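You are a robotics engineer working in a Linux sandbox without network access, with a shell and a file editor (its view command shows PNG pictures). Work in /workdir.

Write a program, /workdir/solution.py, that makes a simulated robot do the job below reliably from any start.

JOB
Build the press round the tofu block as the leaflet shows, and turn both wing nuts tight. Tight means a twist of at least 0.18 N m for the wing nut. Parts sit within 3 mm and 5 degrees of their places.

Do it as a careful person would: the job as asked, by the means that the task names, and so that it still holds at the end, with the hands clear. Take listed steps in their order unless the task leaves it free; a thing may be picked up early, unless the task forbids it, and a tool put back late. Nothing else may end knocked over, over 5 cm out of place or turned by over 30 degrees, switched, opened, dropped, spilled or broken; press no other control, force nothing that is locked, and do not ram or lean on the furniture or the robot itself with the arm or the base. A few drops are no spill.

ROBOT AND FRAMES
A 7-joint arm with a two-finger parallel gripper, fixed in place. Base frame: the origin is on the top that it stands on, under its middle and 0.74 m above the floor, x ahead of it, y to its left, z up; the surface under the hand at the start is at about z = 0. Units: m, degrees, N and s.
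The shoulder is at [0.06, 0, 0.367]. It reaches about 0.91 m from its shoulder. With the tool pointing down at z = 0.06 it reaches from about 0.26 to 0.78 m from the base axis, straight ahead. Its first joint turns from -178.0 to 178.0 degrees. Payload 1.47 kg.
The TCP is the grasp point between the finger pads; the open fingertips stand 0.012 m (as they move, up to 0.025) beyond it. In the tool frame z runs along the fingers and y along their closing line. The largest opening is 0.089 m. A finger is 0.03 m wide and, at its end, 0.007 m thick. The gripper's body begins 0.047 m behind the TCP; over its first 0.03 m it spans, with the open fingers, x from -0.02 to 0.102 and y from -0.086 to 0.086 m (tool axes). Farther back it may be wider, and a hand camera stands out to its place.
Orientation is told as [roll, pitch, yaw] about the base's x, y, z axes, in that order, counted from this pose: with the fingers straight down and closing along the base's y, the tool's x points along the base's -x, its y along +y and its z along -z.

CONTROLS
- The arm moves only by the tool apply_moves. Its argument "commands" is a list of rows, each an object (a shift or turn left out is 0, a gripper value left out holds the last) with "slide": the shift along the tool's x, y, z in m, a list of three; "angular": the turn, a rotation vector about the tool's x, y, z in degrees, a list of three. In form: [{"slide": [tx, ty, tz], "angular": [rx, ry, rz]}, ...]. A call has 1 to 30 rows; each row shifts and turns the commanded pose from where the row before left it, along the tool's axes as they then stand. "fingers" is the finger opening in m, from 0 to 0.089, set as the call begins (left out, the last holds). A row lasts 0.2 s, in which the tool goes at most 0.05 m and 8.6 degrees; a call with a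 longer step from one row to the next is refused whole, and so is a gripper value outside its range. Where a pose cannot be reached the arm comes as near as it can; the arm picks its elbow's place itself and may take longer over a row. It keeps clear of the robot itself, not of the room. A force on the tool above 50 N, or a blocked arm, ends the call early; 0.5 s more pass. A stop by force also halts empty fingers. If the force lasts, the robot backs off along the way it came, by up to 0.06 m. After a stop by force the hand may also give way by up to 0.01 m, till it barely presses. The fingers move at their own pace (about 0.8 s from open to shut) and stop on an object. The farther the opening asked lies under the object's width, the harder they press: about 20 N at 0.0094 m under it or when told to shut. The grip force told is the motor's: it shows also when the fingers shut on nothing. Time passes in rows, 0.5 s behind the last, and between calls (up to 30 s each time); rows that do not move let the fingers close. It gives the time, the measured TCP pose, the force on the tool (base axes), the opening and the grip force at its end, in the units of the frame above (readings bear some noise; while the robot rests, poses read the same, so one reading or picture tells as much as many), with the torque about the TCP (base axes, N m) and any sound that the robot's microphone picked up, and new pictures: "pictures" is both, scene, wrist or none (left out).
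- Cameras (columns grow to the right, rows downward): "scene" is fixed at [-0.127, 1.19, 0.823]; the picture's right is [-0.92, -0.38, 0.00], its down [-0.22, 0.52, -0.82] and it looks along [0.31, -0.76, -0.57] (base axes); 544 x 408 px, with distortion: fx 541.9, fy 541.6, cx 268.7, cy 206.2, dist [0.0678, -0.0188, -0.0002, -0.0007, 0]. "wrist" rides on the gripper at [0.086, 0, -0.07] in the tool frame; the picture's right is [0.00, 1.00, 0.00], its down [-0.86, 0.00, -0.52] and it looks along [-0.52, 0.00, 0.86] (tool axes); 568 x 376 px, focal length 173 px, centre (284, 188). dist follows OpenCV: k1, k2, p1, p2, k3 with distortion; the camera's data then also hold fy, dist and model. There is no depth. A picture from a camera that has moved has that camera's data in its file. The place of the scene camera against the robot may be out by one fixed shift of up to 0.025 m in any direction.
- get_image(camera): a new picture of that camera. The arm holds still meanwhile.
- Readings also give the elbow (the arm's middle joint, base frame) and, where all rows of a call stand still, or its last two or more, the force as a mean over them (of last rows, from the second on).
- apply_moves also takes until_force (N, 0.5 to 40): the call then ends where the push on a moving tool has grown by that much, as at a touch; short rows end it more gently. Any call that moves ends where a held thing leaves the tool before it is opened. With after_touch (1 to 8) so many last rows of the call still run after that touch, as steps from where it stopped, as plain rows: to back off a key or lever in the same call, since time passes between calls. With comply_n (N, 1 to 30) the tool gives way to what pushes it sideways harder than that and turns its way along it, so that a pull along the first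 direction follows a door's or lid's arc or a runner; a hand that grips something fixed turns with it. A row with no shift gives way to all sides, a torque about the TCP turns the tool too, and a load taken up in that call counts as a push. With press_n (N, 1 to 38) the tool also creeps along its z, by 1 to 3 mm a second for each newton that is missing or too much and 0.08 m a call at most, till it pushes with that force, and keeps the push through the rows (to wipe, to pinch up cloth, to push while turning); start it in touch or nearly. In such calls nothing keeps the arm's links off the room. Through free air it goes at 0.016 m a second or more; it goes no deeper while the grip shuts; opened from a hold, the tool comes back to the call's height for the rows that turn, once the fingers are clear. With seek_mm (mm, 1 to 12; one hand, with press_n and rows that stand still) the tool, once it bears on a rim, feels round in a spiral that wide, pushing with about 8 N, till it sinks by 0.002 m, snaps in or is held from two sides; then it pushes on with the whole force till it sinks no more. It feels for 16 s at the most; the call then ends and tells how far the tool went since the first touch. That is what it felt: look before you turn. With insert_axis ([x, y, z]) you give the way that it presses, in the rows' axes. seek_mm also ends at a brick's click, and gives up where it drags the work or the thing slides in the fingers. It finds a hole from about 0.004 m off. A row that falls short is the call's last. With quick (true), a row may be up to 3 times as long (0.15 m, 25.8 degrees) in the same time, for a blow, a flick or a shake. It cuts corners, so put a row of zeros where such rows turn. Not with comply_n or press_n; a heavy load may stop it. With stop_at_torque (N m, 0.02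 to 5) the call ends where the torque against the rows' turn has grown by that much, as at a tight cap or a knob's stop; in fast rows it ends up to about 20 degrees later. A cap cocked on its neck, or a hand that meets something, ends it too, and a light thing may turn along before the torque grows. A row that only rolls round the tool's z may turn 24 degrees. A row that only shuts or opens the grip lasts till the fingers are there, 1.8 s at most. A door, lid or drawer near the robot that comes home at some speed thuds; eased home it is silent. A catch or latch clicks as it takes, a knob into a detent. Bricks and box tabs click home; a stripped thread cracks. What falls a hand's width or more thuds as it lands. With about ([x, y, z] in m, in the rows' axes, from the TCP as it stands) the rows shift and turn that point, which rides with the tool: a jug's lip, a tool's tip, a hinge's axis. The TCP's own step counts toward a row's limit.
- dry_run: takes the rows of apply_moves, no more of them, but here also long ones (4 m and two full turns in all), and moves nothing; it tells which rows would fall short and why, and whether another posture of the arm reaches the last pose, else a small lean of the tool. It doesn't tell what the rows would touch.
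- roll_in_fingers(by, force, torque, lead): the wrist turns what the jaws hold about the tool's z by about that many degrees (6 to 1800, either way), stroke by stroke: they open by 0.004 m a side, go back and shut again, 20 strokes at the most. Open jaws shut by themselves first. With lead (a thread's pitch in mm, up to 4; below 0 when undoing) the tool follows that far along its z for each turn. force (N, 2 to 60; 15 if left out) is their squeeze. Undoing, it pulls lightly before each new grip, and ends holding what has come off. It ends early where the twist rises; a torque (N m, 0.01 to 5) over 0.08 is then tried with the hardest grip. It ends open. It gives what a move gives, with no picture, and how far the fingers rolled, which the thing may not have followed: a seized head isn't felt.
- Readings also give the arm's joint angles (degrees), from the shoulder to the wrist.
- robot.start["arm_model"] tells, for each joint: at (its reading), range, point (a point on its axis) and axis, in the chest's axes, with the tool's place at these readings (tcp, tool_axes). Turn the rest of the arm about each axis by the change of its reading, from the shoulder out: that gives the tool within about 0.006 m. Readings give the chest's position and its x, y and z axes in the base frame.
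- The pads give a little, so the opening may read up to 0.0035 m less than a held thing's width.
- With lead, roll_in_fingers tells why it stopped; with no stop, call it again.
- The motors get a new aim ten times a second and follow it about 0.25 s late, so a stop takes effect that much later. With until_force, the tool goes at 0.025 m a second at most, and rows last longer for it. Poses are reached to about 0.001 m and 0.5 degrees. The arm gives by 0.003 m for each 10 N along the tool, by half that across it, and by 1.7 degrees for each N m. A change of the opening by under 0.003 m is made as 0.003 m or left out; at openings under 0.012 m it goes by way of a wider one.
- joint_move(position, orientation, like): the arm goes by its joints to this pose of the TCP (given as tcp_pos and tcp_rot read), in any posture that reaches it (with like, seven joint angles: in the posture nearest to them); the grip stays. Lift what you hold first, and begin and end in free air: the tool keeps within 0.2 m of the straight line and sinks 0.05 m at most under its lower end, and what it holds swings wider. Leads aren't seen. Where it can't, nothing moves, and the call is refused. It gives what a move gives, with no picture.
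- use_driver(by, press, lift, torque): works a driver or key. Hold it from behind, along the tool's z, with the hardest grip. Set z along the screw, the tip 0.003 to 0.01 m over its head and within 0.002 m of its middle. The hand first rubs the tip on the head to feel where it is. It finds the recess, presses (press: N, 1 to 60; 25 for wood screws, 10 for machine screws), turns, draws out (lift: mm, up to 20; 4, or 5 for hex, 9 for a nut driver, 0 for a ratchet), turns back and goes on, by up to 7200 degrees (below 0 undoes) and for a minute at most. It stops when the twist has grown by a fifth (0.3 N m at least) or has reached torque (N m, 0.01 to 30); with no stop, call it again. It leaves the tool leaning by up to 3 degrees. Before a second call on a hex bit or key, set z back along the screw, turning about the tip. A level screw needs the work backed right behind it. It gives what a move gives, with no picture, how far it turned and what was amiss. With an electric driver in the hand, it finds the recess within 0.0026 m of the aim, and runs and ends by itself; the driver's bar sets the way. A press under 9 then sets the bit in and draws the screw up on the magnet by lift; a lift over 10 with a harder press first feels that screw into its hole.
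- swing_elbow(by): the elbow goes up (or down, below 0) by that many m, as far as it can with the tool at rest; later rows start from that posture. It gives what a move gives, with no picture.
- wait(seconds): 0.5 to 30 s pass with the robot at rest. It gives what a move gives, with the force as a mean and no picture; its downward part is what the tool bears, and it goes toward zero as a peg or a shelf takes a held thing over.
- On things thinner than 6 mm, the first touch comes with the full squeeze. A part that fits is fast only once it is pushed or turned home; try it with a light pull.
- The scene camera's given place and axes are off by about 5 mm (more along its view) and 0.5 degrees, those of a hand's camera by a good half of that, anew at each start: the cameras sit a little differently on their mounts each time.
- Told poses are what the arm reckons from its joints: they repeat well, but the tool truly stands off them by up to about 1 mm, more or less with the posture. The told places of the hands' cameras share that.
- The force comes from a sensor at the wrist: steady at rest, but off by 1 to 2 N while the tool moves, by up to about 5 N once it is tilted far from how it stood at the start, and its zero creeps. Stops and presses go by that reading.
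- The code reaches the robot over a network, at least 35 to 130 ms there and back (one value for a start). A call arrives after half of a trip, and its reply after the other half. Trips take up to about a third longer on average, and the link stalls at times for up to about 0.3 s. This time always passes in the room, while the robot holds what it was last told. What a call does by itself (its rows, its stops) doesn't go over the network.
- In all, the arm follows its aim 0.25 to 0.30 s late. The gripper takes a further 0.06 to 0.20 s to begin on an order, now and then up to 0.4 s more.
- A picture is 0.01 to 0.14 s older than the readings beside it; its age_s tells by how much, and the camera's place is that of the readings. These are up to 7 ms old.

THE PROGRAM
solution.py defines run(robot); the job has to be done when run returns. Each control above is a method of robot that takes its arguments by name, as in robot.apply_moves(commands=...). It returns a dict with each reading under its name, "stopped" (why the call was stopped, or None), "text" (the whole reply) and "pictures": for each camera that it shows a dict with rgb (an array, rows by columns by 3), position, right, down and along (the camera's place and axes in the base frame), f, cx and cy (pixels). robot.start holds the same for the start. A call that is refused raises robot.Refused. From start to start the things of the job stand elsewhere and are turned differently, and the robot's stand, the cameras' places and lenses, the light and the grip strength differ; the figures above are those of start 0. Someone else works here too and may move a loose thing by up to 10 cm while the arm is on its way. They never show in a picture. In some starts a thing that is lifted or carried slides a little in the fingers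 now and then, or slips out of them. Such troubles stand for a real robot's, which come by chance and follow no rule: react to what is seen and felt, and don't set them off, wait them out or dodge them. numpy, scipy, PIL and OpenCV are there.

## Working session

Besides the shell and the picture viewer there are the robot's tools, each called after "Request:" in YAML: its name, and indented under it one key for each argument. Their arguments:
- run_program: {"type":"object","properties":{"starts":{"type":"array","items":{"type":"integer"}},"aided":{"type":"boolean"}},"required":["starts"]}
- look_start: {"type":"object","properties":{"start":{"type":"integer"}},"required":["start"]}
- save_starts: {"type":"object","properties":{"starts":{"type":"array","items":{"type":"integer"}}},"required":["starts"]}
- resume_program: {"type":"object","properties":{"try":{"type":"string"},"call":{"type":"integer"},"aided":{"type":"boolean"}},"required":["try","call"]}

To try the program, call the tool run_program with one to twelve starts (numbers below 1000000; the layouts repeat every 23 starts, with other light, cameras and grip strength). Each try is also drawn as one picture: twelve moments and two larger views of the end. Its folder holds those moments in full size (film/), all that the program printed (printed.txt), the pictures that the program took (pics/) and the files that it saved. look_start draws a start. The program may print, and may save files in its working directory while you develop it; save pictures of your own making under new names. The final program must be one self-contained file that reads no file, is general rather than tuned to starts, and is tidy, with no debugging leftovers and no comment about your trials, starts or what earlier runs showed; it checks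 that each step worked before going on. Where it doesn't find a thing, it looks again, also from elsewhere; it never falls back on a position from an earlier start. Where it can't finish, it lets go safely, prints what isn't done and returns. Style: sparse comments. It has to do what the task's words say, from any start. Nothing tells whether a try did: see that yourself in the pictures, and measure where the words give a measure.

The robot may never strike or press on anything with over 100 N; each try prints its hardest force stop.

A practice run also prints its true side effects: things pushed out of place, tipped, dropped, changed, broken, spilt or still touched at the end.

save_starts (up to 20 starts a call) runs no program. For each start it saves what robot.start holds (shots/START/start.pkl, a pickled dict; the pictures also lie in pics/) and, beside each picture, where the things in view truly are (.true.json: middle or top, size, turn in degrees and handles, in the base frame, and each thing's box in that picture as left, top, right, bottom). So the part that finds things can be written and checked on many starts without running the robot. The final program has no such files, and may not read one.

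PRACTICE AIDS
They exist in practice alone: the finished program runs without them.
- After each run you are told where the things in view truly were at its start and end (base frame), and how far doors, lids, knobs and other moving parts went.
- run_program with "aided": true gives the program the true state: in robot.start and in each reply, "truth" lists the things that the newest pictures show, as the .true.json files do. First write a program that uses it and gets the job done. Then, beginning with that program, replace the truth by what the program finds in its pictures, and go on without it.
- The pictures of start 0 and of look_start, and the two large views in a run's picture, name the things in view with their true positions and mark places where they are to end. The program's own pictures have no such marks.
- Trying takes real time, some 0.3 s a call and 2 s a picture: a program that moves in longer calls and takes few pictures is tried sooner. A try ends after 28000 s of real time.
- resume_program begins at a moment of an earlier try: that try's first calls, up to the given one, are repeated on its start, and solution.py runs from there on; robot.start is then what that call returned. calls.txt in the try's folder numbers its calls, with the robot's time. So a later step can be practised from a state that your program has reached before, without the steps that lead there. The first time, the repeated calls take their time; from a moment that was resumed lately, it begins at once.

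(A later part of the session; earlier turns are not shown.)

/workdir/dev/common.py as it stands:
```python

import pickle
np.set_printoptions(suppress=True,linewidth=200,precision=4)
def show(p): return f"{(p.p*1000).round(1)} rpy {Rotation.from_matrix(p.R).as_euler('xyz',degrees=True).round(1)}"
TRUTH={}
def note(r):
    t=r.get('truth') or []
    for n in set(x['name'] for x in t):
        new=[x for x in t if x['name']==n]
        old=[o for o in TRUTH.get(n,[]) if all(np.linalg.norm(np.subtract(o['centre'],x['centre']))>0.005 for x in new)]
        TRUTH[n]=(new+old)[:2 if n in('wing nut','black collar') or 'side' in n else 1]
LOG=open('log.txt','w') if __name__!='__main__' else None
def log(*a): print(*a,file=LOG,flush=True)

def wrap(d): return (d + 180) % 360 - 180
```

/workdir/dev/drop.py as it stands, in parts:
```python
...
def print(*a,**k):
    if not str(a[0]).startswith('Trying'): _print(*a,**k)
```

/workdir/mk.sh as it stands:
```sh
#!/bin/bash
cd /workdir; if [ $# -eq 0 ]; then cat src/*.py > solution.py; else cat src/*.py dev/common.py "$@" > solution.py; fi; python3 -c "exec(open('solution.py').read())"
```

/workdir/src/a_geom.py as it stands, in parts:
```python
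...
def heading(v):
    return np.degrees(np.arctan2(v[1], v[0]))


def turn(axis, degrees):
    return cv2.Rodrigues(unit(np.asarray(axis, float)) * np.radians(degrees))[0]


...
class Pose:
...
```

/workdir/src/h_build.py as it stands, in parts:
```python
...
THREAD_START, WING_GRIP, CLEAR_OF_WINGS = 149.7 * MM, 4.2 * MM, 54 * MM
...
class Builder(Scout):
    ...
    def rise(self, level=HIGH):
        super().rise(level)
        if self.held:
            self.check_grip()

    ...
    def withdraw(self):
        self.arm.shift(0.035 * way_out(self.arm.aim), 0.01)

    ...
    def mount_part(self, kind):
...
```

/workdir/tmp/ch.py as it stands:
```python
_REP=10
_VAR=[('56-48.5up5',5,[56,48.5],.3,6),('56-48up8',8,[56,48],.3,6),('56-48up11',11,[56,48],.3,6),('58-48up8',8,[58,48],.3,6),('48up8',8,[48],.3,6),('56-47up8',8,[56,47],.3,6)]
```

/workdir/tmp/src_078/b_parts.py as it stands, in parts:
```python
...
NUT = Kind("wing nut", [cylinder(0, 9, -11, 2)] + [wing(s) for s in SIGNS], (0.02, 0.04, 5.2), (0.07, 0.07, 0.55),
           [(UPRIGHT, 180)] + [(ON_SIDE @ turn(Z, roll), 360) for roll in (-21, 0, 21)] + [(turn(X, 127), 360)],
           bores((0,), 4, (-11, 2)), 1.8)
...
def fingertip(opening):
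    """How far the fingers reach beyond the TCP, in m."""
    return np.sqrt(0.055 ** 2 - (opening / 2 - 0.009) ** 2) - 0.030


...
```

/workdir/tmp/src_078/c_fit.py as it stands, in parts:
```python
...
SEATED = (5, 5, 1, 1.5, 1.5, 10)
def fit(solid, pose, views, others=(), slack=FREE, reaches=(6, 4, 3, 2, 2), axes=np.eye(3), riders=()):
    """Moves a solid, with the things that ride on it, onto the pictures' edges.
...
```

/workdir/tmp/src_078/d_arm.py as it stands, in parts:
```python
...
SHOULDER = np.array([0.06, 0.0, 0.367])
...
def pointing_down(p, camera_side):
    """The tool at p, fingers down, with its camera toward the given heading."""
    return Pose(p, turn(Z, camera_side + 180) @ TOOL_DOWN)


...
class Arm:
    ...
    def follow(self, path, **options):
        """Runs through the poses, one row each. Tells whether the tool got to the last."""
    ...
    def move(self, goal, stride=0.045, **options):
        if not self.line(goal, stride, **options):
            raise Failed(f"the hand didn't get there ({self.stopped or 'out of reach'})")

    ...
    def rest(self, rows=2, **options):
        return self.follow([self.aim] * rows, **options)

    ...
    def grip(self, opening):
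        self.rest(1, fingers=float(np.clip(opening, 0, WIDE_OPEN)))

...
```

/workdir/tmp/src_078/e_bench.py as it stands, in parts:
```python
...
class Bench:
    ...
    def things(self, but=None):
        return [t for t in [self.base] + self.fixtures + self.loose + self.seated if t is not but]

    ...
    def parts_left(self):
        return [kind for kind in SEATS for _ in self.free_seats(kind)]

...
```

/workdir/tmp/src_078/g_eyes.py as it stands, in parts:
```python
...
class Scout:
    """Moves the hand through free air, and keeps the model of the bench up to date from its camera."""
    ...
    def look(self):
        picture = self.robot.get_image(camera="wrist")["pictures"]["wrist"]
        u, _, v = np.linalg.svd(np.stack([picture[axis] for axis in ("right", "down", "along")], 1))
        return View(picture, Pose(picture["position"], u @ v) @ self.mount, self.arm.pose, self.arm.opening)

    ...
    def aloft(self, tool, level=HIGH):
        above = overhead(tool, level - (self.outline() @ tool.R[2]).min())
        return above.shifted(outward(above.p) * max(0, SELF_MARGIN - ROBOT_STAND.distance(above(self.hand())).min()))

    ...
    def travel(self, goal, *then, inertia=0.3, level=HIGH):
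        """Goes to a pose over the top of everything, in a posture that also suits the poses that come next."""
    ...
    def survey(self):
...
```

```bash
cd /workdir; cp -r src tmp/src_079; ls runs/079_start109 runs/079_start109/pics | head -30; sed -n 38,110p runs/079_start109/calls.txt | cut -c1-150; cat dev/pv.py
```

```text
runs/079_start109:
calls.txt
film
film.png
pics
printed.txt
solution.py

runs/079_start109/pics:
000_scene.json
000_scene.png
000_wrist.json
000_wrist.png
003_wrist.json
003_wrist.png
005_wrist.json
005_wrist.png
008_wrist.json
008_wrist.png
010_wrist.json
010_wrist.png
012_wrist.json
012_wrist.png
015_wrist.json
015_wrist.png
017_wrist.json
017_wrist.png
021_wrist.json
021_wrist.png
026_wrist.json
38 58.4 s get_image
39 63.7 s joint_move
40 63.7 s get_image
41 91.4 s joint_move
42 95.1 s joint_move
43 96.6 s joint_move
44 98.2 s apply_moves
45 98.3 s get_image
46 101.0 s apply_moves
47 101.2 s get_image
48 102.4 s apply_moves
49 106.6 s apply_moves
50 108.4 s apply_moves
51 110.2 s apply_moves
52 111.0 s apply_moves
53 112.8 s apply_moves
54 113.8 s apply_moves
55 115.4 s apply_moves
56 117.2 s apply_moves
57 119.0 s apply_moves
58 119.8 s apply_moves
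59 121.0 s apply_moves
60 122.7 s apply_moves
61 122.7 s get_image
62 124.6 s apply_moves
63 126.4 s apply_moves
64 128.9 s joint_move
65 130.5 s apply_moves
66 130.5 s get_image
67 131.4 s apply_moves
68 134.1 s apply_moves
69 134.1 s get_image
70 135.0 s apply_moves
71 138.2 s apply_moves
72 139.2 s apply_moves
73 141.9 s apply_moves
74 142.9 s apply_moves
75 144.3 s apply_moves
76 144.4 s get_image
77 146.5 s apply_moves
78 149.7 s joint_move
79 152.0 s joint_move
80 152.1 s get_image
81 156.2 s joint_move
82 156.3 s get_image
83 157.2 s apply_moves
84 158.3 s joint_move
85 158.4 s get_image
86 162.7 s joint_move
87 162.8 s get_image
88 178.4 s joint_move
89 179.6 s apply_moves
90 179.7 s get_image
91 182.4 s apply_moves
92 182.5 s get_image
93 183.8 s apply_moves
94 188.0 s apply_moves
95 190.0 s apply_moves
96 192.3 s apply_moves
97 193.1 s apply_moves
98 194.3 s apply_moves
99 195.9 s apply_moves
100 196.0 s get_image
101 197.5 s apply_moves
102 198.8 s joint_move
103 198.9 s get_image
104 199.8 s apply_moves
105 202.4 s apply_moves
106 202.5 s get_image
107 203.3 s apply_moves
108 206.3 s apply_moves
109 207.4 s apply_moves
110 210.4 s apply_moves
import sys,glob,cv2,numpy as np
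run=sys.argv[1].replace('_','_start'); fs=sorted(glob.glob(f'/workdir/runs/{run}/pics/*wrist.png'))
ims=[]
for a in sys.argv[2:]:
    f=fs[int(a)]; im=cv2.imread(f)[20:330,100:470]; im=cv2.resize(im,None,fx=1.1,fy=1.1,interpolation=cv2.INTER_CUBIC); cv2.putText(im,a+' '+f.split('/')[-1][:3],(3,18),0,0.6,(0,0,255),2); ims.append(im)
while len(ims)%3: ims.append(ims[0]*0)
cv2.imwrite('/workdir/tmp/n.png',np.vstack([np.hstack(ims[i:i+3]) for i in range(0,len(ims),3)]))
```

View /workdir/runs/079_start109/film.png

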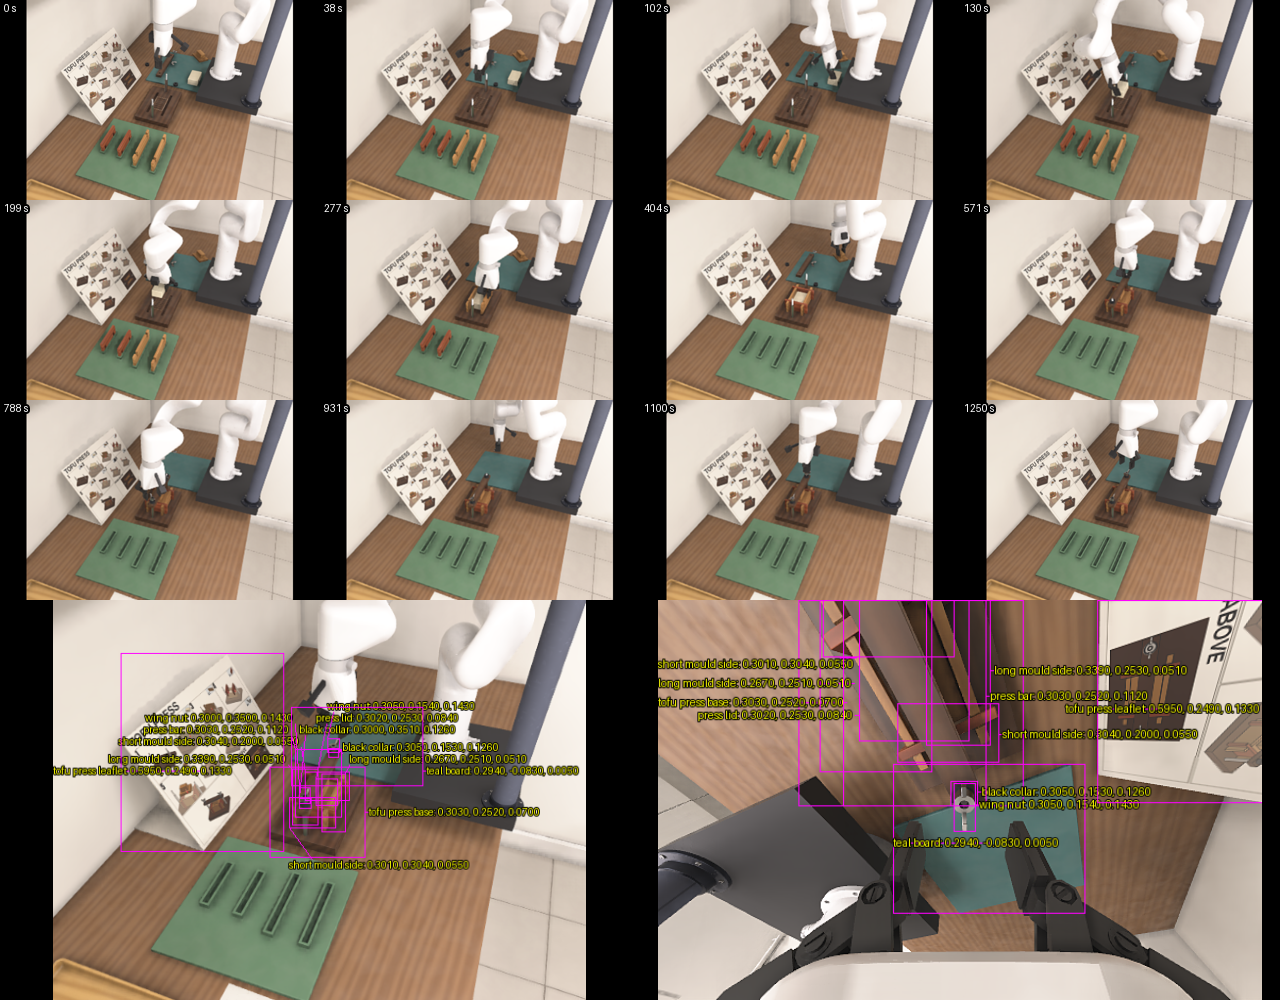

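```bash
cd /workdir; python3 dev/pv.py 079_109 16 17 18 19 20 21
```

```text
(no output)
```

View /workdir/tmp/n.png

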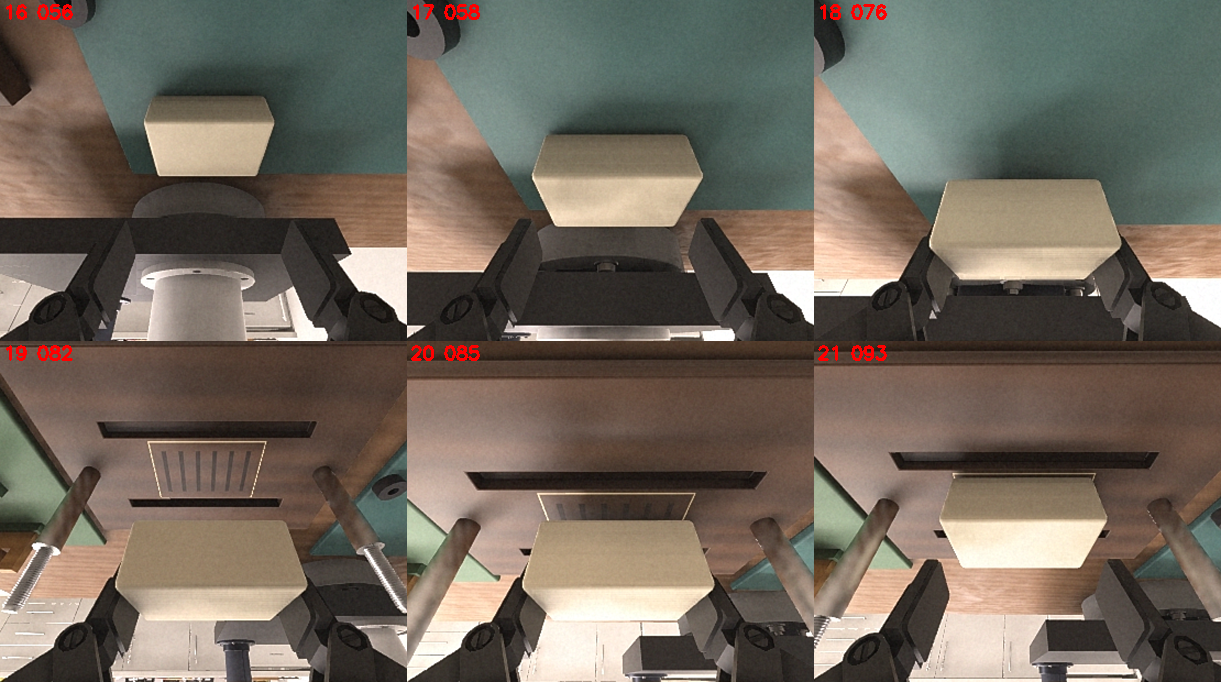

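Request:
run_program:
  starts: [112,113,114,115,116,117,118,119]

```text
start 112: the program ran to its end; ended at 1622 s after 826 calls; force stops 0; side effects: none; picture: runs/080_start112/film.png
truly, at the start (base frame, m): tofu press base middle [0.366, 0.287, 0.07], turned -95.0 degrees; tofu block middle [0.201, 0.037, 0.028], turned -89.0 degrees; long mould side middle [0.198, 0.57, 0.041], turned -90.0 degrees; short mould side middle [0.348, 0.57, 0.037], turned -90.0 degrees; black collar middle [0.363, 0.107, 0.016], turned -120.0 degrees; long mould side middle [0.273, 0.57, 0.041], turned -90.0 degrees; short mould side middle [0.423, 0.57, 0.037], turned -90.0 degrees; black collar middle [0.267, -0.006, 0.016], turned 47.0 degrees; press lid middle [0.223, -0.126, 0.03], turned -127.0 degrees; press bar middle [0.475, -0.086, 0.017], turned -22.0 degrees; wing nut middle [0.381, -0.206, 0.009], turned 97.0 degrees; wing nut middle [0.256, -0.222, 0.009], turned -112.0 degrees; teal board middle [0.296, -0.037, 0.005], turned -89.0 degrees; tofu press leaflet middle [0.591, 0.266, 0.133], turned -88.0 degrees
truly, at the end (base frame, m): tofu press base middle [0.364, 0.286, 0.07], turned -95.0 degrees; long mould side middle [0.4, 0.284, 0.051], turned -95.0 degrees; short mould side middle [0.369, 0.339, 0.055], turned 176.0 degrees; black collar middle [0.372, 0.383, 0.126], turned -97.0 degrees; long mould side middle [0.328, 0.289, 0.051], turned -95.0 degrees; short mould side middle [0.36, 0.235, 0.055], turned -4.0 degrees; black collar middle [0.357, 0.189, 0.126], turned 108.0 degrees; press lid middle [0.365, 0.287, 0.084], turned -95.0 degrees; press bar middle [0.364, 0.287, 0.112], turned 85.0 degrees; wing nut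 middle [0.357, 0.189, 0.143], turned -101.0 degrees; wing nut middle [0.372, 0.384, 0.143], turned -88.0 degrees; tofu press leaflet middle [0.591, 0.266, 0.133], turned -88.0 degrees; teal board middle [0.296, -0.037, 0.005], turned -89.0 degrees; green board middle [0.313, 0.59, 0.011], turned -90.0 degrees
Trying again: the long side isn't in the fingers.
Trying again: the arm stopped on its way (the held thing left the tool; the commanded pose is now the measured one).
Trying again: the arm stopped on its way (the held thing left the tool; the commanded pose is now the measured one).
Trying again: the hand didn't get there (stopped in row 5: the held thing left the tool; the commanded pose is now the measured one).
Trying again: the wing nut didn't take the thread.
The press is built and both wing nuts are tight.

start 113: the program ran to its end; ended at 1267 s after 657 calls; force stops 0; side effects: none; picture: runs/080_start113/film.png
truly, at the start (base frame, m): tofu press base middle [0.322, 0.245, 0.07], turned -6.0 degrees; tofu block middle [0.237, -0.266, 0.024], turned -172.0 degrees; long mould side middle [0.198, 0.52, 0.041], turned -90.0 degrees; short mould side middle [0.348, 0.52, 0.037], turned -90.0 degrees; black collar middle [0.255, 0.013, 0.016], turned 48.0 degrees; long mould side middle [0.273, 0.52, 0.041], turned -90.0 degrees; short mould side middle [0.423, 0.52, 0.037], turned -90.0 degrees; black collar middle [0.411, -0.258, 0.006], turned -150.0 degrees; press lid middle [0.254, -0.111, 0.03], turned -95.0 degrees; press bar middle [0.419, -0.061, 0.018], turned 93.0 degrees; wing nut middle [0.338, -0.09, 0.019], turned 165.0 degrees; wing nut middle [0.333, -0.252, 0.009], turned 116.0 degrees; tofu press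 leaflet middle [0.597, 0.166, 0.133], turned -89.0 degrees; green board middle [0.313, 0.54, 0.011], turned -90.0 degrees
truly, at the end (base frame, m): tofu press base middle [0.322, 0.244, 0.07], turned -6.0 degrees; long mould side middle [0.319, 0.208, 0.051], turned 174.0 degrees; short mould side middle [0.271, 0.25, 0.055], turned -96.0 degrees; black collar middle [0.224, 0.254, 0.126], turned 43.0 degrees; long mould side middle [0.326, 0.28, 0.051], turned 174.0 degrees; short mould side middle [0.374, 0.239, 0.055], turned 84.0 degrees; black collar middle [0.419, 0.233, 0.126], turned -71.0 degrees; press lid middle [0.322, 0.243, 0.084], turned 174.0 degrees; press bar middle [0.323, 0.243, 0.112], turned 174.0 degrees; wing nut middle [0.419, 0.234, 0.143], turned -117.0 degrees; wing nut middle [0.224, 0.254, 0.143], turned -87.0 degrees; green board middle [0.313, 0.54, 0.011], turned -90.0 degrees; tofu press leaflet middle [0.597, 0.166, 0.133], turned -89.0 degrees; teal board middle [0.308, -0.081, 0.005], turned -89.0 degrees
Trying again: the fingers didn't get down to the collar.
The press is built and both wing nuts are tight.

start 114: the program ran to its end; ended at 1187 s after 625 calls; force stops 0; side effects: none; picture: runs/080_start114/film.png
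truly, at the start (base frame, m): tofu press base middle [0.486, 0.042, 0.07], turned -136.0 degrees; tofu block middle [0.274, -0.019, 0.028], turned 29.0 degrees; long mould side middle [0.614, 0.334, 0.041], turned -135.0 degrees; short mould side middle [0.72, 0.228, 0.037], turned -135.0 degrees; black collar middle [0.402, -0.086, 0.016], turned -46.0 degrees; long mould side middle [0.667, 0.281, 0.041], turned -135.0 degrees; short mould side middle [0.773, 0.175, 0.037], turned -135.0 degrees; black collar middle [0.289, -0.138, 0.016], turned -138.0 degrees; press lid middle [0.197, -0.124, 0.03], turned -110.0 degrees; press bar middle [0.317, -0.276, 0.018], turned -166.0 degrees; wing nut middle [0.247, -0.191, 0.019], turned 100.0 degrees; wing nut middle [0.139, -0.286, 0.009], turned -130.0 degrees; tofu press leaflet middle [0.679, -0.159, 0.133], turned -136.0 degrees
truly, at the end (base frame, m): tofu press base middle [0.484, 0.042, 0.07], turned -135.0 degrees; long mould side middle [0.459, 0.068, 0.051], turned -135.0 degrees; short mould side middle [0.521, 0.079, 0.055], turned 135.0 degrees; black collar middle [0.414, -0.027, 0.126], turned 130.0 degrees; long mould side middle [0.51, 0.017, 0.051], turned -135.0 degrees; short mould side middle [0.447, 0.005, 0.055], turned -45.0 degrees; black collar middle [0.554, 0.112, 0.126], turned -79.0 degrees; press lid middle [0.485, 0.043, 0.084], turned -135.0 degrees; press bar middle [0.484, 0.043, 0.112], turned 44.0 degrees; wing nut middle [0.553, 0.112, 0.143], turned 51.0 degrees; wing nut middle [0.414, -0.027, 0.143], turned -9.0 degrees; teal board middle [0.253, -0.158, 0.005], turned -138.0 degrees; tofu press leaflet middle [0.679, -0.159, 0.133], turned -136.0 degrees
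Trying again: the fingers didn't get down to the lid.
The press is built and both wing nuts are tight.

start 115: the program ran to its end; ended at 1186 s after 613 calls; force stops 0; side effects: none; picture: runs/080_start115/film.png
truly, at the start (base frame, m): tofu press base middle [0.254, 0.185, 0.07], turned 84.0 degrees; tofu block middle [0.218, -0.055, 0.028], turned -90.0 degrees; long mould side middle [0.192, 0.482, 0.041], turned -87.0 degrees; short mould side middle [0.342, 0.49, 0.037], turned -87.0 degrees; black collar middle [0.384, -0.044, 0.016], turned 7.0 degrees; long mould side middle [0.267, 0.486, 0.041], turned -87.0 degrees; short mould side middle [0.417, 0.493, 0.037], turned -87.0 degrees; black collar middle [0.277, -0.143, 0.016], turned -113.0 degrees; press lid middle [0.218, -0.2, 0.03], turned -90.0 degrees; press bar middle [0.484, -0.184, 0.015], turned 96.0 degrees; wing nut middle [0.278, -0.285, 0.019], turned -115.0 degrees; wing nut middle [0.303, -0.21, 0.019], turned 61.0 degrees; teal board middle [0.313, -0.13, 0.005], turned -90.0 degrees; tofu press leaflet middle [0.592, 0.196, 0.133], turned -90.0 degrees
truly, at the end (base frame, m): tofu press base middle [0.255, 0.185, 0.07], turned 84.0 degrees; long mould side middle [0.219, 0.188, 0.051], turned 84.0 degrees; short mould side middle [0.26, 0.237, 0.055], turned 174.0 degrees; black collar middle [0.265, 0.282, 0.126], turned -102.0 degrees; long mould side middle [0.291, 0.181, 0.051], turned -96.0 degrees; short mould side middle [0.25, 0.133, 0.055], turned -6.0 degrees; black collar middle [0.246, 0.088, 0.126], turned -30.0 degrees; press lid middle [0.255, 0.185, 0.084], turned 84.0 degrees; press bar middle [0.256, 0.186, 0.112], turned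 -96.0 degrees; wing nut middle [0.245, 0.088, 0.143], turned 92.0 degrees; wing nut middle [0.265, 0.283, 0.143], turned -55.0 degrees; teal board middle [0.313, -0.13, 0.005], turned -90.0 degrees; tofu press leaflet middle [0.592, 0.196, 0.133], turned -90.0 degrees
The press is built and both wing nuts are tight.

start 116: the program ran to its end; ended at 1233 s after 614 calls; force stops 0; side effects: none; picture: runs/080_start116/film.png
truly, at the start (base frame, m): tofu press base middle [0.338, 0.232, 0.07], turned -91.0 degrees; tofu block middle [0.204, 0.001, 0.028], turned -94.0 degrees; long mould side middle [0.188, 0.511, 0.041], turned -89.0 degrees; short mould side middle [0.338, 0.514, 0.037], turned -89.0 degrees; black collar middle [0.316, 0.069, 0.016], turned 144.0 degrees; long mould side middle [0.263, 0.513, 0.041], turned -89.0 degrees; short mould side middle [0.413, 0.515, 0.037], turned -89.0 degrees; black collar middle [0.438, -0.158, 0.016], turned -163.0 degrees; press lid middle [0.193, -0.143, 0.03], turned -94.0 degrees; press bar middle [0.392, -0.088, 0.018], turned -94.0 degrees; wing nut middle [0.271, -0.007, 0.019], turned -97.0 degrees; wing nut middle [0.33, -0.042, 0.019], turned -44.0 degrees; tofu press leaflet middle [0.598, 0.266, 0.133], turned -90.0 degrees; green board middle [0.303, 0.533, 0.011], turned -89.0 degrees
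truly, at the end (base frame, m): tofu press base middle [0.338, 0.23, 0.07], turned -91.0 degrees; long mould side middle [0.302, 0.23, 0.051], turned -91.0 degrees; short mould side middle [0.339, 0.281, 0.055], turned 179.0 degrees; black collar middle [0.336, 0.132, 0.126], turned -24.0 degrees; long mould side middle [0.374, 0.229, 0.051], turned -91.0 degrees; short mould side middle [0.337, 0.178, 0.055], turned -1.0 degrees; black collar middle [0.34, 0.328, 0.126], turned -92.0 degrees; press lid middle [0.338, 0.23, 0.084], turned -91.0 degrees; press bar middle [0.338, 0.231, 0.112], turned 89.0 degrees; wing nut middle [0.336, 0.132, 0.143], turned -99.0 degrees; wing nut middle [0.339, 0.328, 0.143], turned -82.0 degrees; teal board middle [0.293, -0.081, 0.005], turned -94.0 degrees; tofu press leaflet middle [0.598, 0.266, 0.133], turned -90.0 degrees; green board middle [0.303, 0.533, 0.011], turned -89.0 degrees
Trying again: the arm stopped on its way (the held thing left the tool; the commanded pose is now the measured one).
Trying again: the wing nut isn't in the fingers.
The press is built and both wing nuts are tight.

start 117: the program ran to its end; ended at 1173 s after 612 calls; force stops 0; side effects: none; picture: runs/080_start117/film.png
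truly, at the start (base frame, m): tofu press base middle [0.518, 0.019, 0.07], turned -135.0 degrees; tofu block middle [0.264, -0.031, 0.028], turned 27.0 degrees; long mould side middle [0.613, 0.345, 0.041], turned -138.0 degrees; short mould side middle [0.713, 0.233, 0.037], turned -138.0 degrees; black collar middle [0.384, -0.086, 0.016], turned 144.0 degrees; long mould side middle [0.663, 0.289, 0.041], turned -138.0 degrees; short mould side middle [0.763, 0.178, 0.037], turned -138.0 degrees; black collar middle [0.407, -0.252, 0.011], turned 51.0 degrees; press lid middle [0.123, -0.186, 0.03], turned -102.0 degrees; press bar middle [0.327, -0.222, 0.018], turned -137.0 degrees; wing nut middle [0.256, -0.152, 0.019], turned -72.0 degrees; tofu press leaflet middle [0.663, -0.181, 0.133], turned -134.0 degrees; teal board middle [0.259, -0.148, 0.005], turned -137.0 degrees
truly, at the end (base frame, m): tofu press base middle [0.518, 0.019, 0.07], turned -135.0 degrees; long mould side middle [0.493, 0.045, 0.051], turned -135.0 degrees; short mould side middle [0.481, -0.018, 0.055], turned 135.0 degrees; black collar middle [0.587, 0.088, 0.126], turned -167.0 degrees; long mould side middle [0.543, -0.006, 0.051], turned -135.0 degrees; short mould side middle [0.555, 0.056, 0.055], turned 135.0 degrees; black collar middle [0.449, -0.05, 0.126], turned -156.0 degrees; press lid middle [0.518, 0.019, 0.084], turned 45.0 degrees; press bar middle [0.518, 0.018, 0.112], turned 45.0 degrees; wing nut middle [0.587, 0.089, 0.143], turned 52.0 degrees; wing nut middle [0.448, -0.05, 0.143], turned 25.0 degrees; tofu press leaflet middle [0.663, -0.181, 0.133], turned -134.0 degrees; teal board middle [0.259, -0.148, 0.005], turned -137.0 degrees
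The press is built and both wing nuts are tight.

start 118: the program ran to its end; ended at 1194 s after 610 calls; force stops 0; side effects: none; picture: runs/080_start118/film.png
truly, at the start (base frame, m): tofu press base middle [0.294, 0.321, 0.07], turned -93.0 degrees; tofu block middle [0.241, 0.132, 0.028], turned -156.0 degrees; long mould side middle [0.192, 0.624, 0.041], turned -92.0 degrees; short mould side middle [0.342, 0.62, 0.037], turned -92.0 degrees; black collar middle [0.342, 0.113, 0.016], turned -54.0 degrees; long mould side middle [0.267, 0.622, 0.041], turned -92.0 degrees; short mould side middle [0.417, 0.617, 0.037], turned -92.0 degrees; black collar middle [0.291, -0.034, 0.016], turned -22.0 degrees; press lid middle [0.223, -0.02, 0.03], turned -92.0 degrees; press bar middle [0.484, -0.022, 0.016], turned 105.0 degrees; wing nut middle [0.38, -0.045, 0.019], turned -45.0 degrees; wing nut middle [0.342, -0.16, 0.009], turned -170.0 degrees; tofu press leaflet middle [0.588, 0.33, 0.133], turned -90.0 degrees; teal board middle [0.313, 0.02, 0.005], turned -90.0 degrees; green board middle [0.308, 0.641, 0.011], turned -92.0 degrees
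truly, at the end (base frame, m): tofu press base middle [0.292, 0.319, 0.07], turned -94.0 degrees; long mould side middle [0.256, 0.322, 0.051], turned -94.0 degrees; short mould side middle [0.296, 0.371, 0.055], turned -4.0 degrees; black collar middle [0.298, 0.417, 0.126], turned 48.0 degrees; long mould side middle [0.328, 0.317, 0.051], turned -94.0 degrees; short mould side middle [0.289, 0.268, 0.055], turned -4.0 degrees; black collar middle [0.285, 0.221, 0.126], turned -71.0 degrees; press lid middle [0.293, 0.319, 0.084], turned -94.0 degrees; press bar middle [0.292, 0.319, 0.112], turned -94.0 degrees; wing nut middle [0.298, 0.417, 0.143], turned 90.0 degrees; wing nut middle [0.285, 0.221, 0.143], turned -132.0 degrees; teal board middle [0.313, 0.02, 0.005], turned -90.0 degrees; tofu press leaflet middle [0.588, 0.33, 0.133], turned -90.0 degrees
Trying again: the wing nut isn't where it was.
The press is built and both wing nuts are tight.

start 119: the program ran to its end; ended at 1408 s after 676 calls; force stops 0; side effects: none; picture: runs/080_start119/film.png
truly, at the start (base frame, m): tofu press base middle [0.321, 0.295, 0.07], turned -12.0 degrees; tofu block middle [0.214, 0.067, 0.028], turned -91.0 degrees; long mould side middle [0.194, 0.571, 0.041], turned -89.0 degrees; short mould side middle [0.344, 0.575, 0.037], turned -89.0 degrees; black collar middle [0.292, 0.127, 0.016], turned 63.0 degrees; long mould side middle [0.269, 0.573, 0.041], turned -89.0 degrees; short mould side middle [0.419, 0.576, 0.037], turned -89.0 degrees; black collar middle [0.272, 0.015, 0.016], turned 148.0 degrees; press lid middle [0.211, -0.078, 0.03], turned -91.0 degrees; press bar middle [0.458, -0.088, 0.018], turned 14.0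 degrees; wing nut middle [0.481, -0.002, 0.009], turned -97.0 degrees; wing nut middle [0.344, -0.183, 0.009], turned 69.0 degrees; green board middle [0.308, 0.594, 0.011], turned -89.0 degrees
truly, at the end (base frame, m): tofu press base middle [0.319, 0.292, 0.07], turned -11.0 degrees; long mould side middle [0.312, 0.257, 0.051], turned 169.0 degrees; short mould side middle [0.37, 0.282, 0.055], turned 79.0 degrees; black collar middle [0.415, 0.273, 0.126], turned 46.0 degrees; long mould side middle [0.326, 0.328, 0.051], turned 169.0 degrees; short mould side middle [0.268, 0.303, 0.055], turned 79.0 degrees; black collar middle [0.224, 0.312, 0.126], turned 125.0 degrees; press lid middle [0.32, 0.292, 0.084], turned -11.0 degrees; press bar middle [0.319, 0.292, 0.112], turned -12.0 degrees; wing nut middle [0.415, 0.273, 0.143], turned 70.0 degrees; wing nut middle [0.223, 0.311, 0.143], turned -73.0 degrees; green board middle [0.308, 0.594, 0.011], turned -89.0 degrees; teal board middle [0.307, -0.01, 0.005], turned -91.0 degrees; tofu press leaflet middle [0.602, 0.272, 0.133], turned -90.0 degrees
The press is built and both wing nuts are tight.
```

```bash
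cd /workdir; ls runs/080_start112/film; cat runs/080_start112/printed.txt | head; tail -12 runs/080_start112/calls.txt; md5sum solution.py runs/080_start112/solution.py; cp solution.py tmp/solution_final_079.py
```

```text
00_0s.png
01_49s.png
02_113s.png
03_185s.png
04_257s.png
05_396s.png
06_546s.png
07_807s.png
08_946s.png
09_1169s.png
10_1367s.png
11_1622s.png
Trying again: the long side isn't in the fingers.
Trying again: the arm stopped on its way (the held thing left the tool; the commanded pose is now the measured one).
Trying again: the arm stopped on its way (the held thing left the tool; the commanded pose is now the measured one).
Trying again: the hand didn't get there (stopped in row 5: the held thing left the tool; the commanded pose is now the measured one).
Trying again: the wing nut didn't take the thread.
The press is built and both wing nuts are tight.
806 1612.4 s apply_moves
807 1613.2 s apply_moves
808 1614.0 s apply_moves
809 1614.8 s apply_moves
810 1615.6 s apply_moves
811 1616.4 s apply_moves
812 1617.2 s apply_moves
813 1618.0 s apply_moves
814 1618.8 s apply_moves
815 1620.2 s apply_moves
816 1621.6 s apply_moves
817 1621.8 s get_image
836824a79277bb837ceed854dcb9fcad  solution.py
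836824a79277bb837ceed854dcb9fcad  runs/080_start112/solution.py
```

View /workdir/runs/080_start112/film.png

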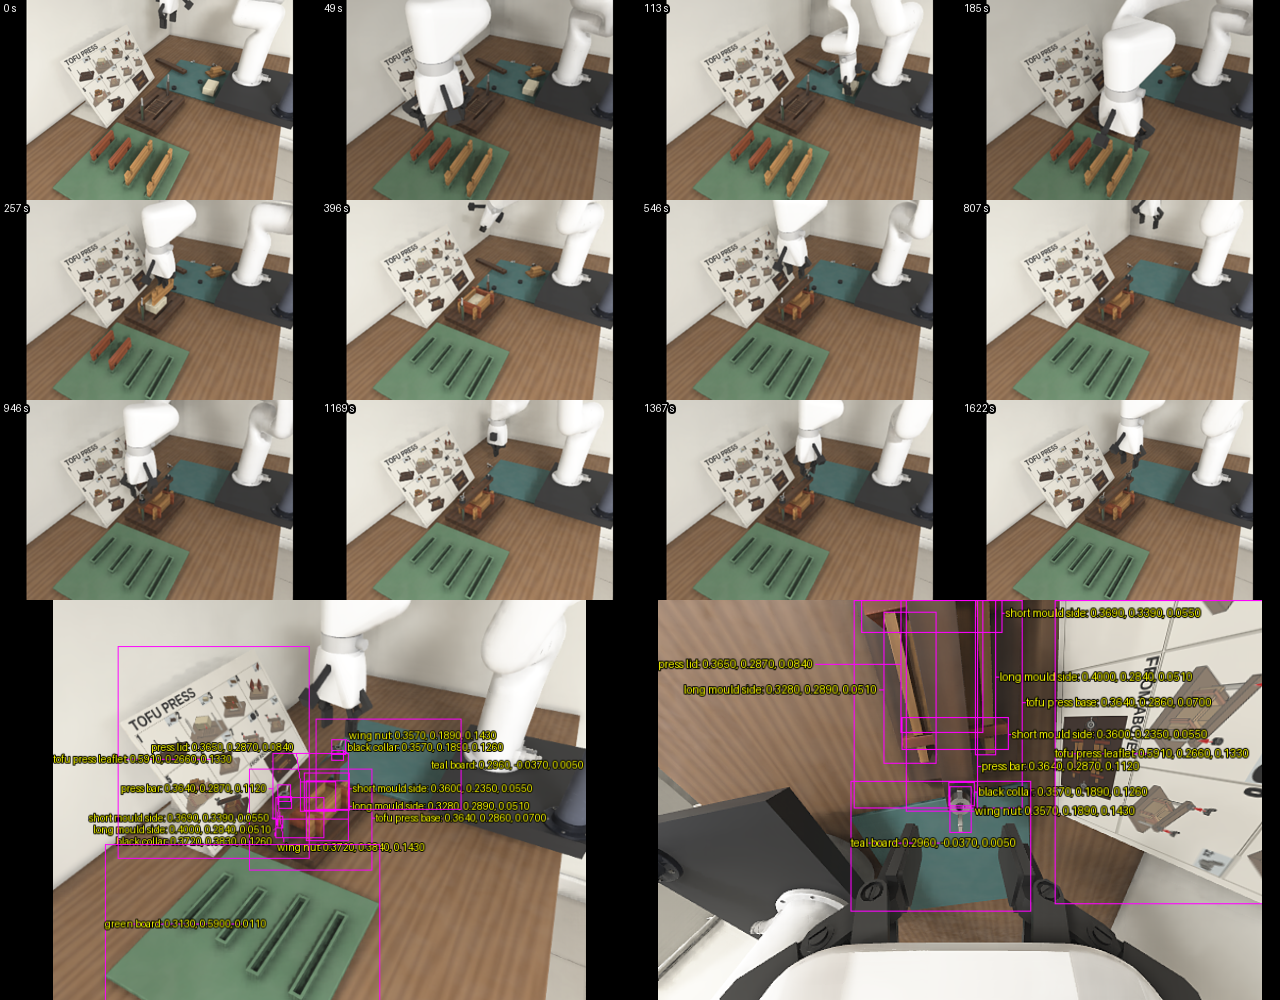

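```bash
cd /workdir; cat > dev/endcheck.py <<'E'
import numpy as np
# base x y yaw | long x y yaw x2 | short x2 | lid | bar | collars xy x2 | nuts xy x2   (mm)
D='''106 406 -11 -130 379 12 -130 435 -34 -130 440 29 -40 373 -51 -40 407 -11 50 406 -10 -130 469 64 344 -86 344 -87 469 64
107 336 -320 176 338 -284 177 333 -356 177 387 -323 86 284 -318 -93 336 -320 -4 337 -320 177 238 -315 433 -327 434 -327 238 -314
108 296 287 -89 261 287 -89 333 288 -89 296 339 -179 298 235 1 297 287 -89 297 287 91 299 189 294 385 294 385 299 189
109 303 252 -88 267 251 -88 339 253 -88 301 304 2 304 200 2 302 253 92 303 252 -88 305 153 300 351 300 350 305 154
110 342 278 -88 306 277 -87 378 280 -87 340 330 3 344 227 3 341 278 92 342 279 -87 337 376 346 181 337 376 346 180
111 456 58 -149 437 88 -149 475 27 -149 500 84 -59 412 30 -58 456 57 -149 457 58 31 540 109 373 7 539 109 372 7
112 364 286 -95 400 284 -95 328 289 -95 369 339 176 360 235 -4 365 287 -95 364 287 85 372 383 357 189 357 189 372 384
113 322 244 -6 319 208 174 326 280 174 271 250 -96 374 239 84 322 243 174 323 243 174 224 254 419 233 419 234 224 254
114 484 42 -135 459 68 -135 510 17 -135 521 79 135 447 5 -45 485 43 -135 484 43 44 414 -27 554 112 553 112 414 -27
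115 255 185 84 219 188 84 291 181 -96 260 237 174 250 133 -6 255 185 84 256 186 -96 265 282 246 88 245 88 265 283
116 338 230 -91 302 230 -91 374 229 -91 339 281 179 337 178 -1 338 230 -91 338 231 89 336 132 340 328 336 132 339 328
117 518 19 -135 493 45 -135 543 -6 -135 481 -18 135 555 56 135 518 19 45 518 18 45 587 88 449 -50 587 89 448 -50
118 292 319 -94 256 322 -94 328 317 -94 296 371 -4 289 268 -4 293 319 -94 292 319 -94 298 417 285 221 298 417 285 221
119 319 292 -11 312 257 169 326 328 169 370 282 79 268 303 79 320 292 -11 319 292 -12 415 273 224 312 415 273 223 311'''
for l in D.split('\n'):
    v=list(map(float,l.split())); s=v[0]; b=np.array(v[1:3]); y=np.radians(v[3]); R=np.array([[np.cos(y),np.sin(y)],[-np.sin(y),np.cos(y)]])
    e=[];a=[]
    for i,(seat,yaw) in enumerate([((0,36),0)]*2+[((52,0),90)]*2+[((0,0),0)]*2):
        p=v[4+3*i:7+3*i]; e.append(np.linalg.norm(abs(R@(p[:2]-b))-seat)); a.append(abs((p[2]-v[3]-yaw+90)%180-90))
    for i in range(4): e.append(np.linalg.norm(abs(R@(v[22+2*i:24+2*i]-b))-(98,0)))
    print(int(s),'max mm %.1f'%max(e),'max deg',max(a))
E
python3 dev/endcheck.py
cat > dev/tightcheck.py <<'E'

def run(robot):
    s=Scout(robot); arm=s.arm
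    def nuts(): return [t for t in robot.get_image(camera='scene')['truth'] if t['name']=='wing nut']
    for x,y,yaw in _NUTS:
        p=np.array([x,y,0.143]); az=heading(p-SHOULDER); side=az+(yaw-az+90)%180-90
        start=pointing_down(p+(WING_GRIP+fingertip(0))*Z,side)
        arm.grip(CLEAR_OF_WINGS); s.travel(s.aloft(start),start); arm.move(start,0.005,until_force=4); arm.rest(3); t0=arm.torque[2]
        arm.grip(0); out=[]
        for k in range(14):
            arm.follow([arm.aim@Pose(R=turn(Z,0.5))]); arm.rest(3); out.append((round((side-heading(arm.pose.x)+180)%360-180,1),round(arm.torque[2]-t0,2)))
            if arm.torque[2]-t0>0.45: break
        print(x,y,yaw,'zero',t0,'w',arm.opening,*[f'{a}:{b}' for a,b in out])
        arm.grip(CLEAR_OF_WINGS); s.rise()
E
echo "_NUTS=[(0.357,0.189,-101),(0.372,0.384,-88)]" > tmp/ch.py; ./mk.sh dev/tightcheck.py tmp/ch.py
```

```text
106 max mm 1.4 max deg 0.0
107 max mm 1.9 max deg 1.0
108 max mm 1.3 max deg 0.0
109 max mm 1.8 max deg 0.0
110 max mm 1.6 max deg 1.0
111 max mm 1.3 max deg 1.0
112 max mm 1.7 max deg 1.0
113 max mm 1.4 max deg 0.0
114 max mm 1.4 max deg 1.0
115 max mm 1.4 max deg 0.0
116 max mm 1.0 max deg 0.0
117 max mm 1.0 max deg 0.0
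118 max mm 1.1 max deg 0.0
119 max mm 1.8 max deg 1.0
```

Request:
resume_program:
  try: "080_start112"
  call: 816

```text
start 112: the program ran to its end; ended at 1689 s after 71 calls; force stops 2, the hardest at 149 N; side effects: none; picture: runs/081_start112/film.png
truly, at the start (base frame, m): tofu press base middle [0.366, 0.287, 0.07], turned -95.0 degrees; tofu block middle [0.201, 0.037, 0.028], turned -89.0 degrees; long mould side middle [0.198, 0.57, 0.041], turned -90.0 degrees; short mould side middle [0.348, 0.57, 0.037], turned -90.0 degrees; black collar middle [0.363, 0.107, 0.016], turned -120.0 degrees; long mould side middle [0.273, 0.57, 0.041], turned -90.0 degrees; short mould side middle [0.423, 0.57, 0.037], turned -90.0 degrees; black collar middle [0.267, -0.006, 0.016], turned 47.0 degrees; press lid middle [0.223, -0.126, 0.03], turned -127.0 degrees; press bar middle [0.475, -0.086, 0.017], turned -22.0 degrees; wing nut middle [0.381, -0.206, 0.009], turned 97.0 degrees; wing nut middle [0.256, -0.222, 0.009], turned -112.0 degrees; teal board middle [0.296, -0.037, 0.005], turned -89.0 degrees; tofu press leaflet middle [0.591, 0.266, 0.133], turned -88.0 degrees
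truly, at the end (base frame, m): tofu press base middle [0.328, 0.337, 0.07], turned -114.0 degrees; long mould side middle [0.361, 0.322, 0.051], turned -115.0 degrees; short mould side middle [0.35, 0.385, 0.055], turned 155.0 degrees; black collar middle [0.305, 0.065, 0.016], turned -118.0 degrees; long mould side middle [0.295, 0.352, 0.051], turned -115.0 degrees; short mould side middle [0.306, 0.29, 0.055], turned -25.0 degrees; black collar middle [0.289, 0.245, 0.14], turned -18.0 degrees; press lid middle [0.329, 0.338, 0.084], turned -115.0 degrees; press bar middle [0.427, 0.017, 0.018], turned 7.0 degrees; wing nut middle [0.38, -0.232, 0.009], turned 49.0 degrees; wing nut middle [0.195, -0.041, 0.019], turned 142.0 degrees; tofu press leaflet middle [0.591, 0.266, 0.133], turned -88.0 degrees; green board middle [0.319, 0.641, 0.011], turned -89.0 degrees
0.357 0.189 -101 zero 0.01 w 0.0 0.7:0.0 1.2:0.0 1.7:-0.01 2.2:0.0 2.7:0.0 3.2:-0.01 3.7:-0.01 4.2:0.0 4.7:-0.01 5.2:-0.01 5.6:-0.01 6.1:0.0 6.6:-0.01 7.1:0.0
0.372 0.384 -88 zero 0.0 w 0.0 0.2:0.0 1.0:0.01 1.5:0.0 2.0:0.0 2.5:0.01 3.0:0.0 3.5:0.0 4.0:0.01 4.5:0.01 5.0:0.0 5.5:0.01 6.0:0.01 6.5:0.0 7.0:0.0
```

```bash
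cd /workdir; ./mk.sh; md5sum solution.py tmp/solution_final_079.py; ls runs/081_start112/film; head -3 runs/081_start112/calls.txt; wc -l runs/081_start112/calls.txt; diff <(cut -d' ' -f1,2,4- runs/080_start112/calls.txt) <(cut -d' ' -f1,2,4- runs/081_start112/calls.txt) | head -12; grep -v "apply_moves$\|get_image$\|joint_move$" runs/081_start112/calls.txt | head; cat dev/rs.py
```

```text
836824a79277bb837ceed854dcb9fcad  solution.py
836824a79277bb837ceed854dcb9fcad  tmp/solution_final_079.py
00_0s.png
01_49s.png
02_113s.png
03_185s.png
04_286s.png
05_396s.png
06_608s.png
07_789s.png
08_975s.png
09_1201s.png
10_1405s.png
11_1689s.png
1 0.8 s apply_moves
2 4.6 s joint_move
3 7.0 s joint_move
887 runs/081_start112/calls.txt
232,686c232,686
< 232 417.4 joint_move
< 233 419.5 joint_move
< 234 420.7 joint_move
< 235 423.9 joint_move
< 236 425.1 apply_moves
< 237 425.2 get_image
< 238 427.0 apply_moves
< 239 428.0 apply_moves
< 240 428.1 get_image
< 241 429.1 apply_moves
< 242 432.1 apply_moves
"rs.py run call [experiment.py]: builds solution.py that resumes from a logged state"
import sys,glob,pickle,os
run,call=sys.argv[1],int(sys.argv[2])
S=pickle.load(open(glob.glob(f'/workdir/runs/{run.replace("_","_start")}{"" if "_" in run else "*"}/states.pkl')[0],'rb'))
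keys=[k for k in S if k[0]==call]
if not keys: print(list(S)); sys.exit(1)
t=f"\n_D={S[keys[0]]!r}\n_N0[0]={call}\n"
if len(sys.argv)>3: t+=open(sys.argv[3]).read()+"\ndef _run(robot):\n    b=Builder(robot); exp(b,*_restore(b,_D))\n"
else: t+="Builder.survey=lambda s:_restore(s,_D)\n"
open('/workdir/tmp/rs_.py','w').write(t); os.system('/workdir/mk.sh dev/trace.py tmp/rs_.py'); print(keys)
```

View /workdir/runs/081_start112/film.png

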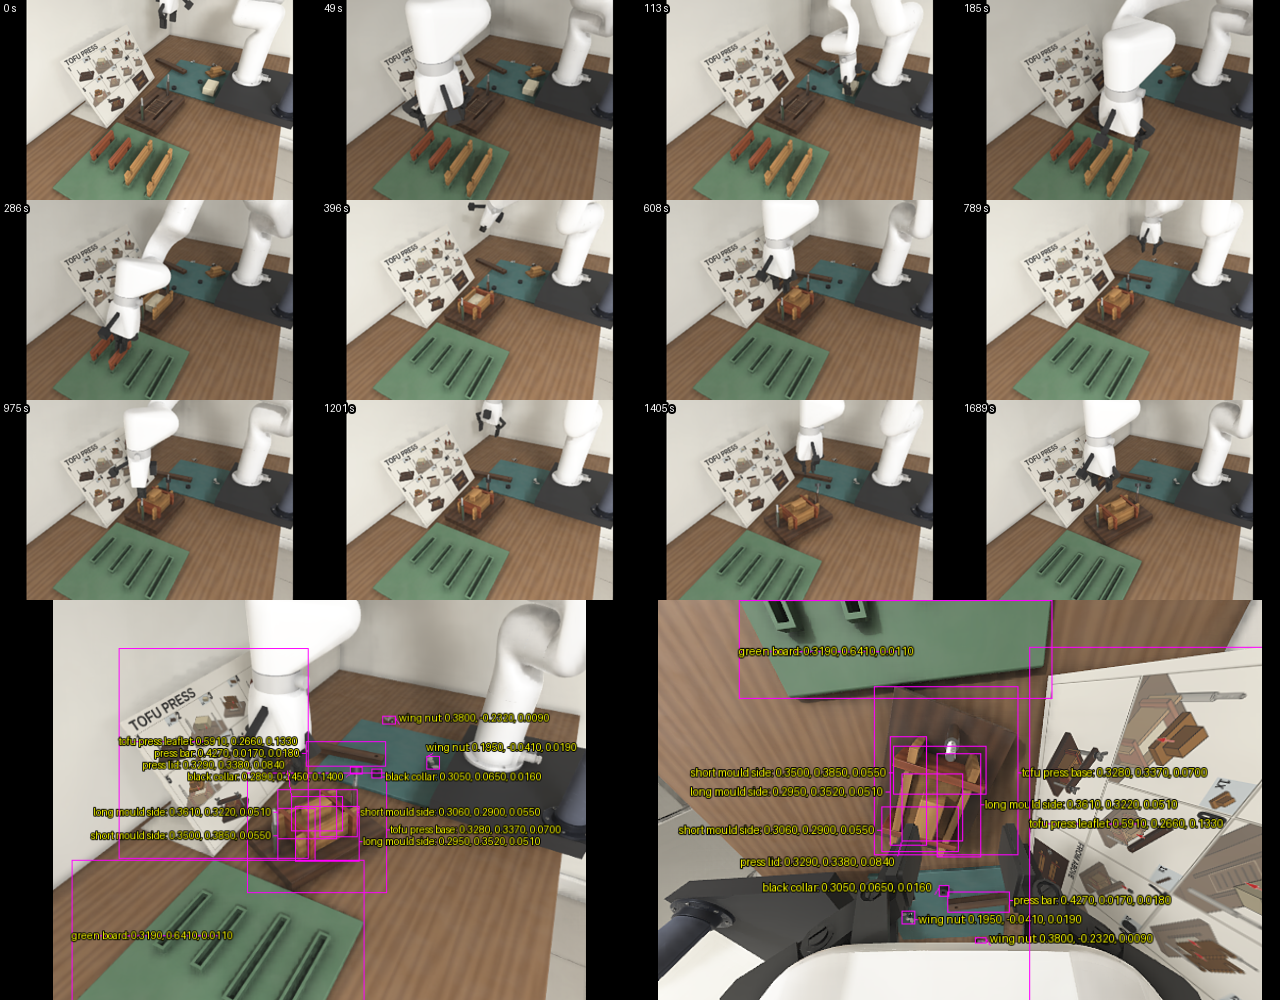

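```bash
cd /workdir; cat > dev/tightcheck.py <<'E'

def run(robot):
    s=Builder(robot); arm=s.arm
    s.survey()
    while s.bench.parts_left(): s.mount_part(s.bench.parts_left()[0])
    s.rise(); robot.wait(seconds=20)
    for nut in [t for t in s.bench.seated if t.kind is NUT]:
        p=nut.pose.p; yaw=heading(nut.pose.x); az=heading(p-SHOULDER); side=az+(yaw-az+90)%180-90
        start=pointing_down(p+(WING_GRIP+fingertip(0))*Z,side)
        arm.grip(CLEAR_OF_WINGS); s.travel(s.aloft(start),start); arm.move(start,0.005,until_force=4); arm.rest(3); t0=arm.torque[2]
        arm.grip(0); out=[]
        for k in range(24):
            arm.follow([arm.aim@Pose(R=turn(Z,0.5))]); arm.rest(3); out.append((round((side-heading(arm.pose.x)+180)%360-180,1),round(arm.torque[2]-t0,2)))
            if arm.torque[2]-t0>0.24: break
        print(p.round(3),'yaw before %.1f'%yaw,'zero',t0,'w',arm.opening,*[f'{a}:{b}' for a,b in out])
        arm.grip(CLEAR_OF_WINGS); s.withdraw()
        print('yaw after %.1f'%heading(fit(NUT,nut.pose,[s.look()],s.bench.things(nut),SEATED)[0].x)); s.rise()
E
./mk.sh dev/tightcheck.py
```

```text
(no output)
```

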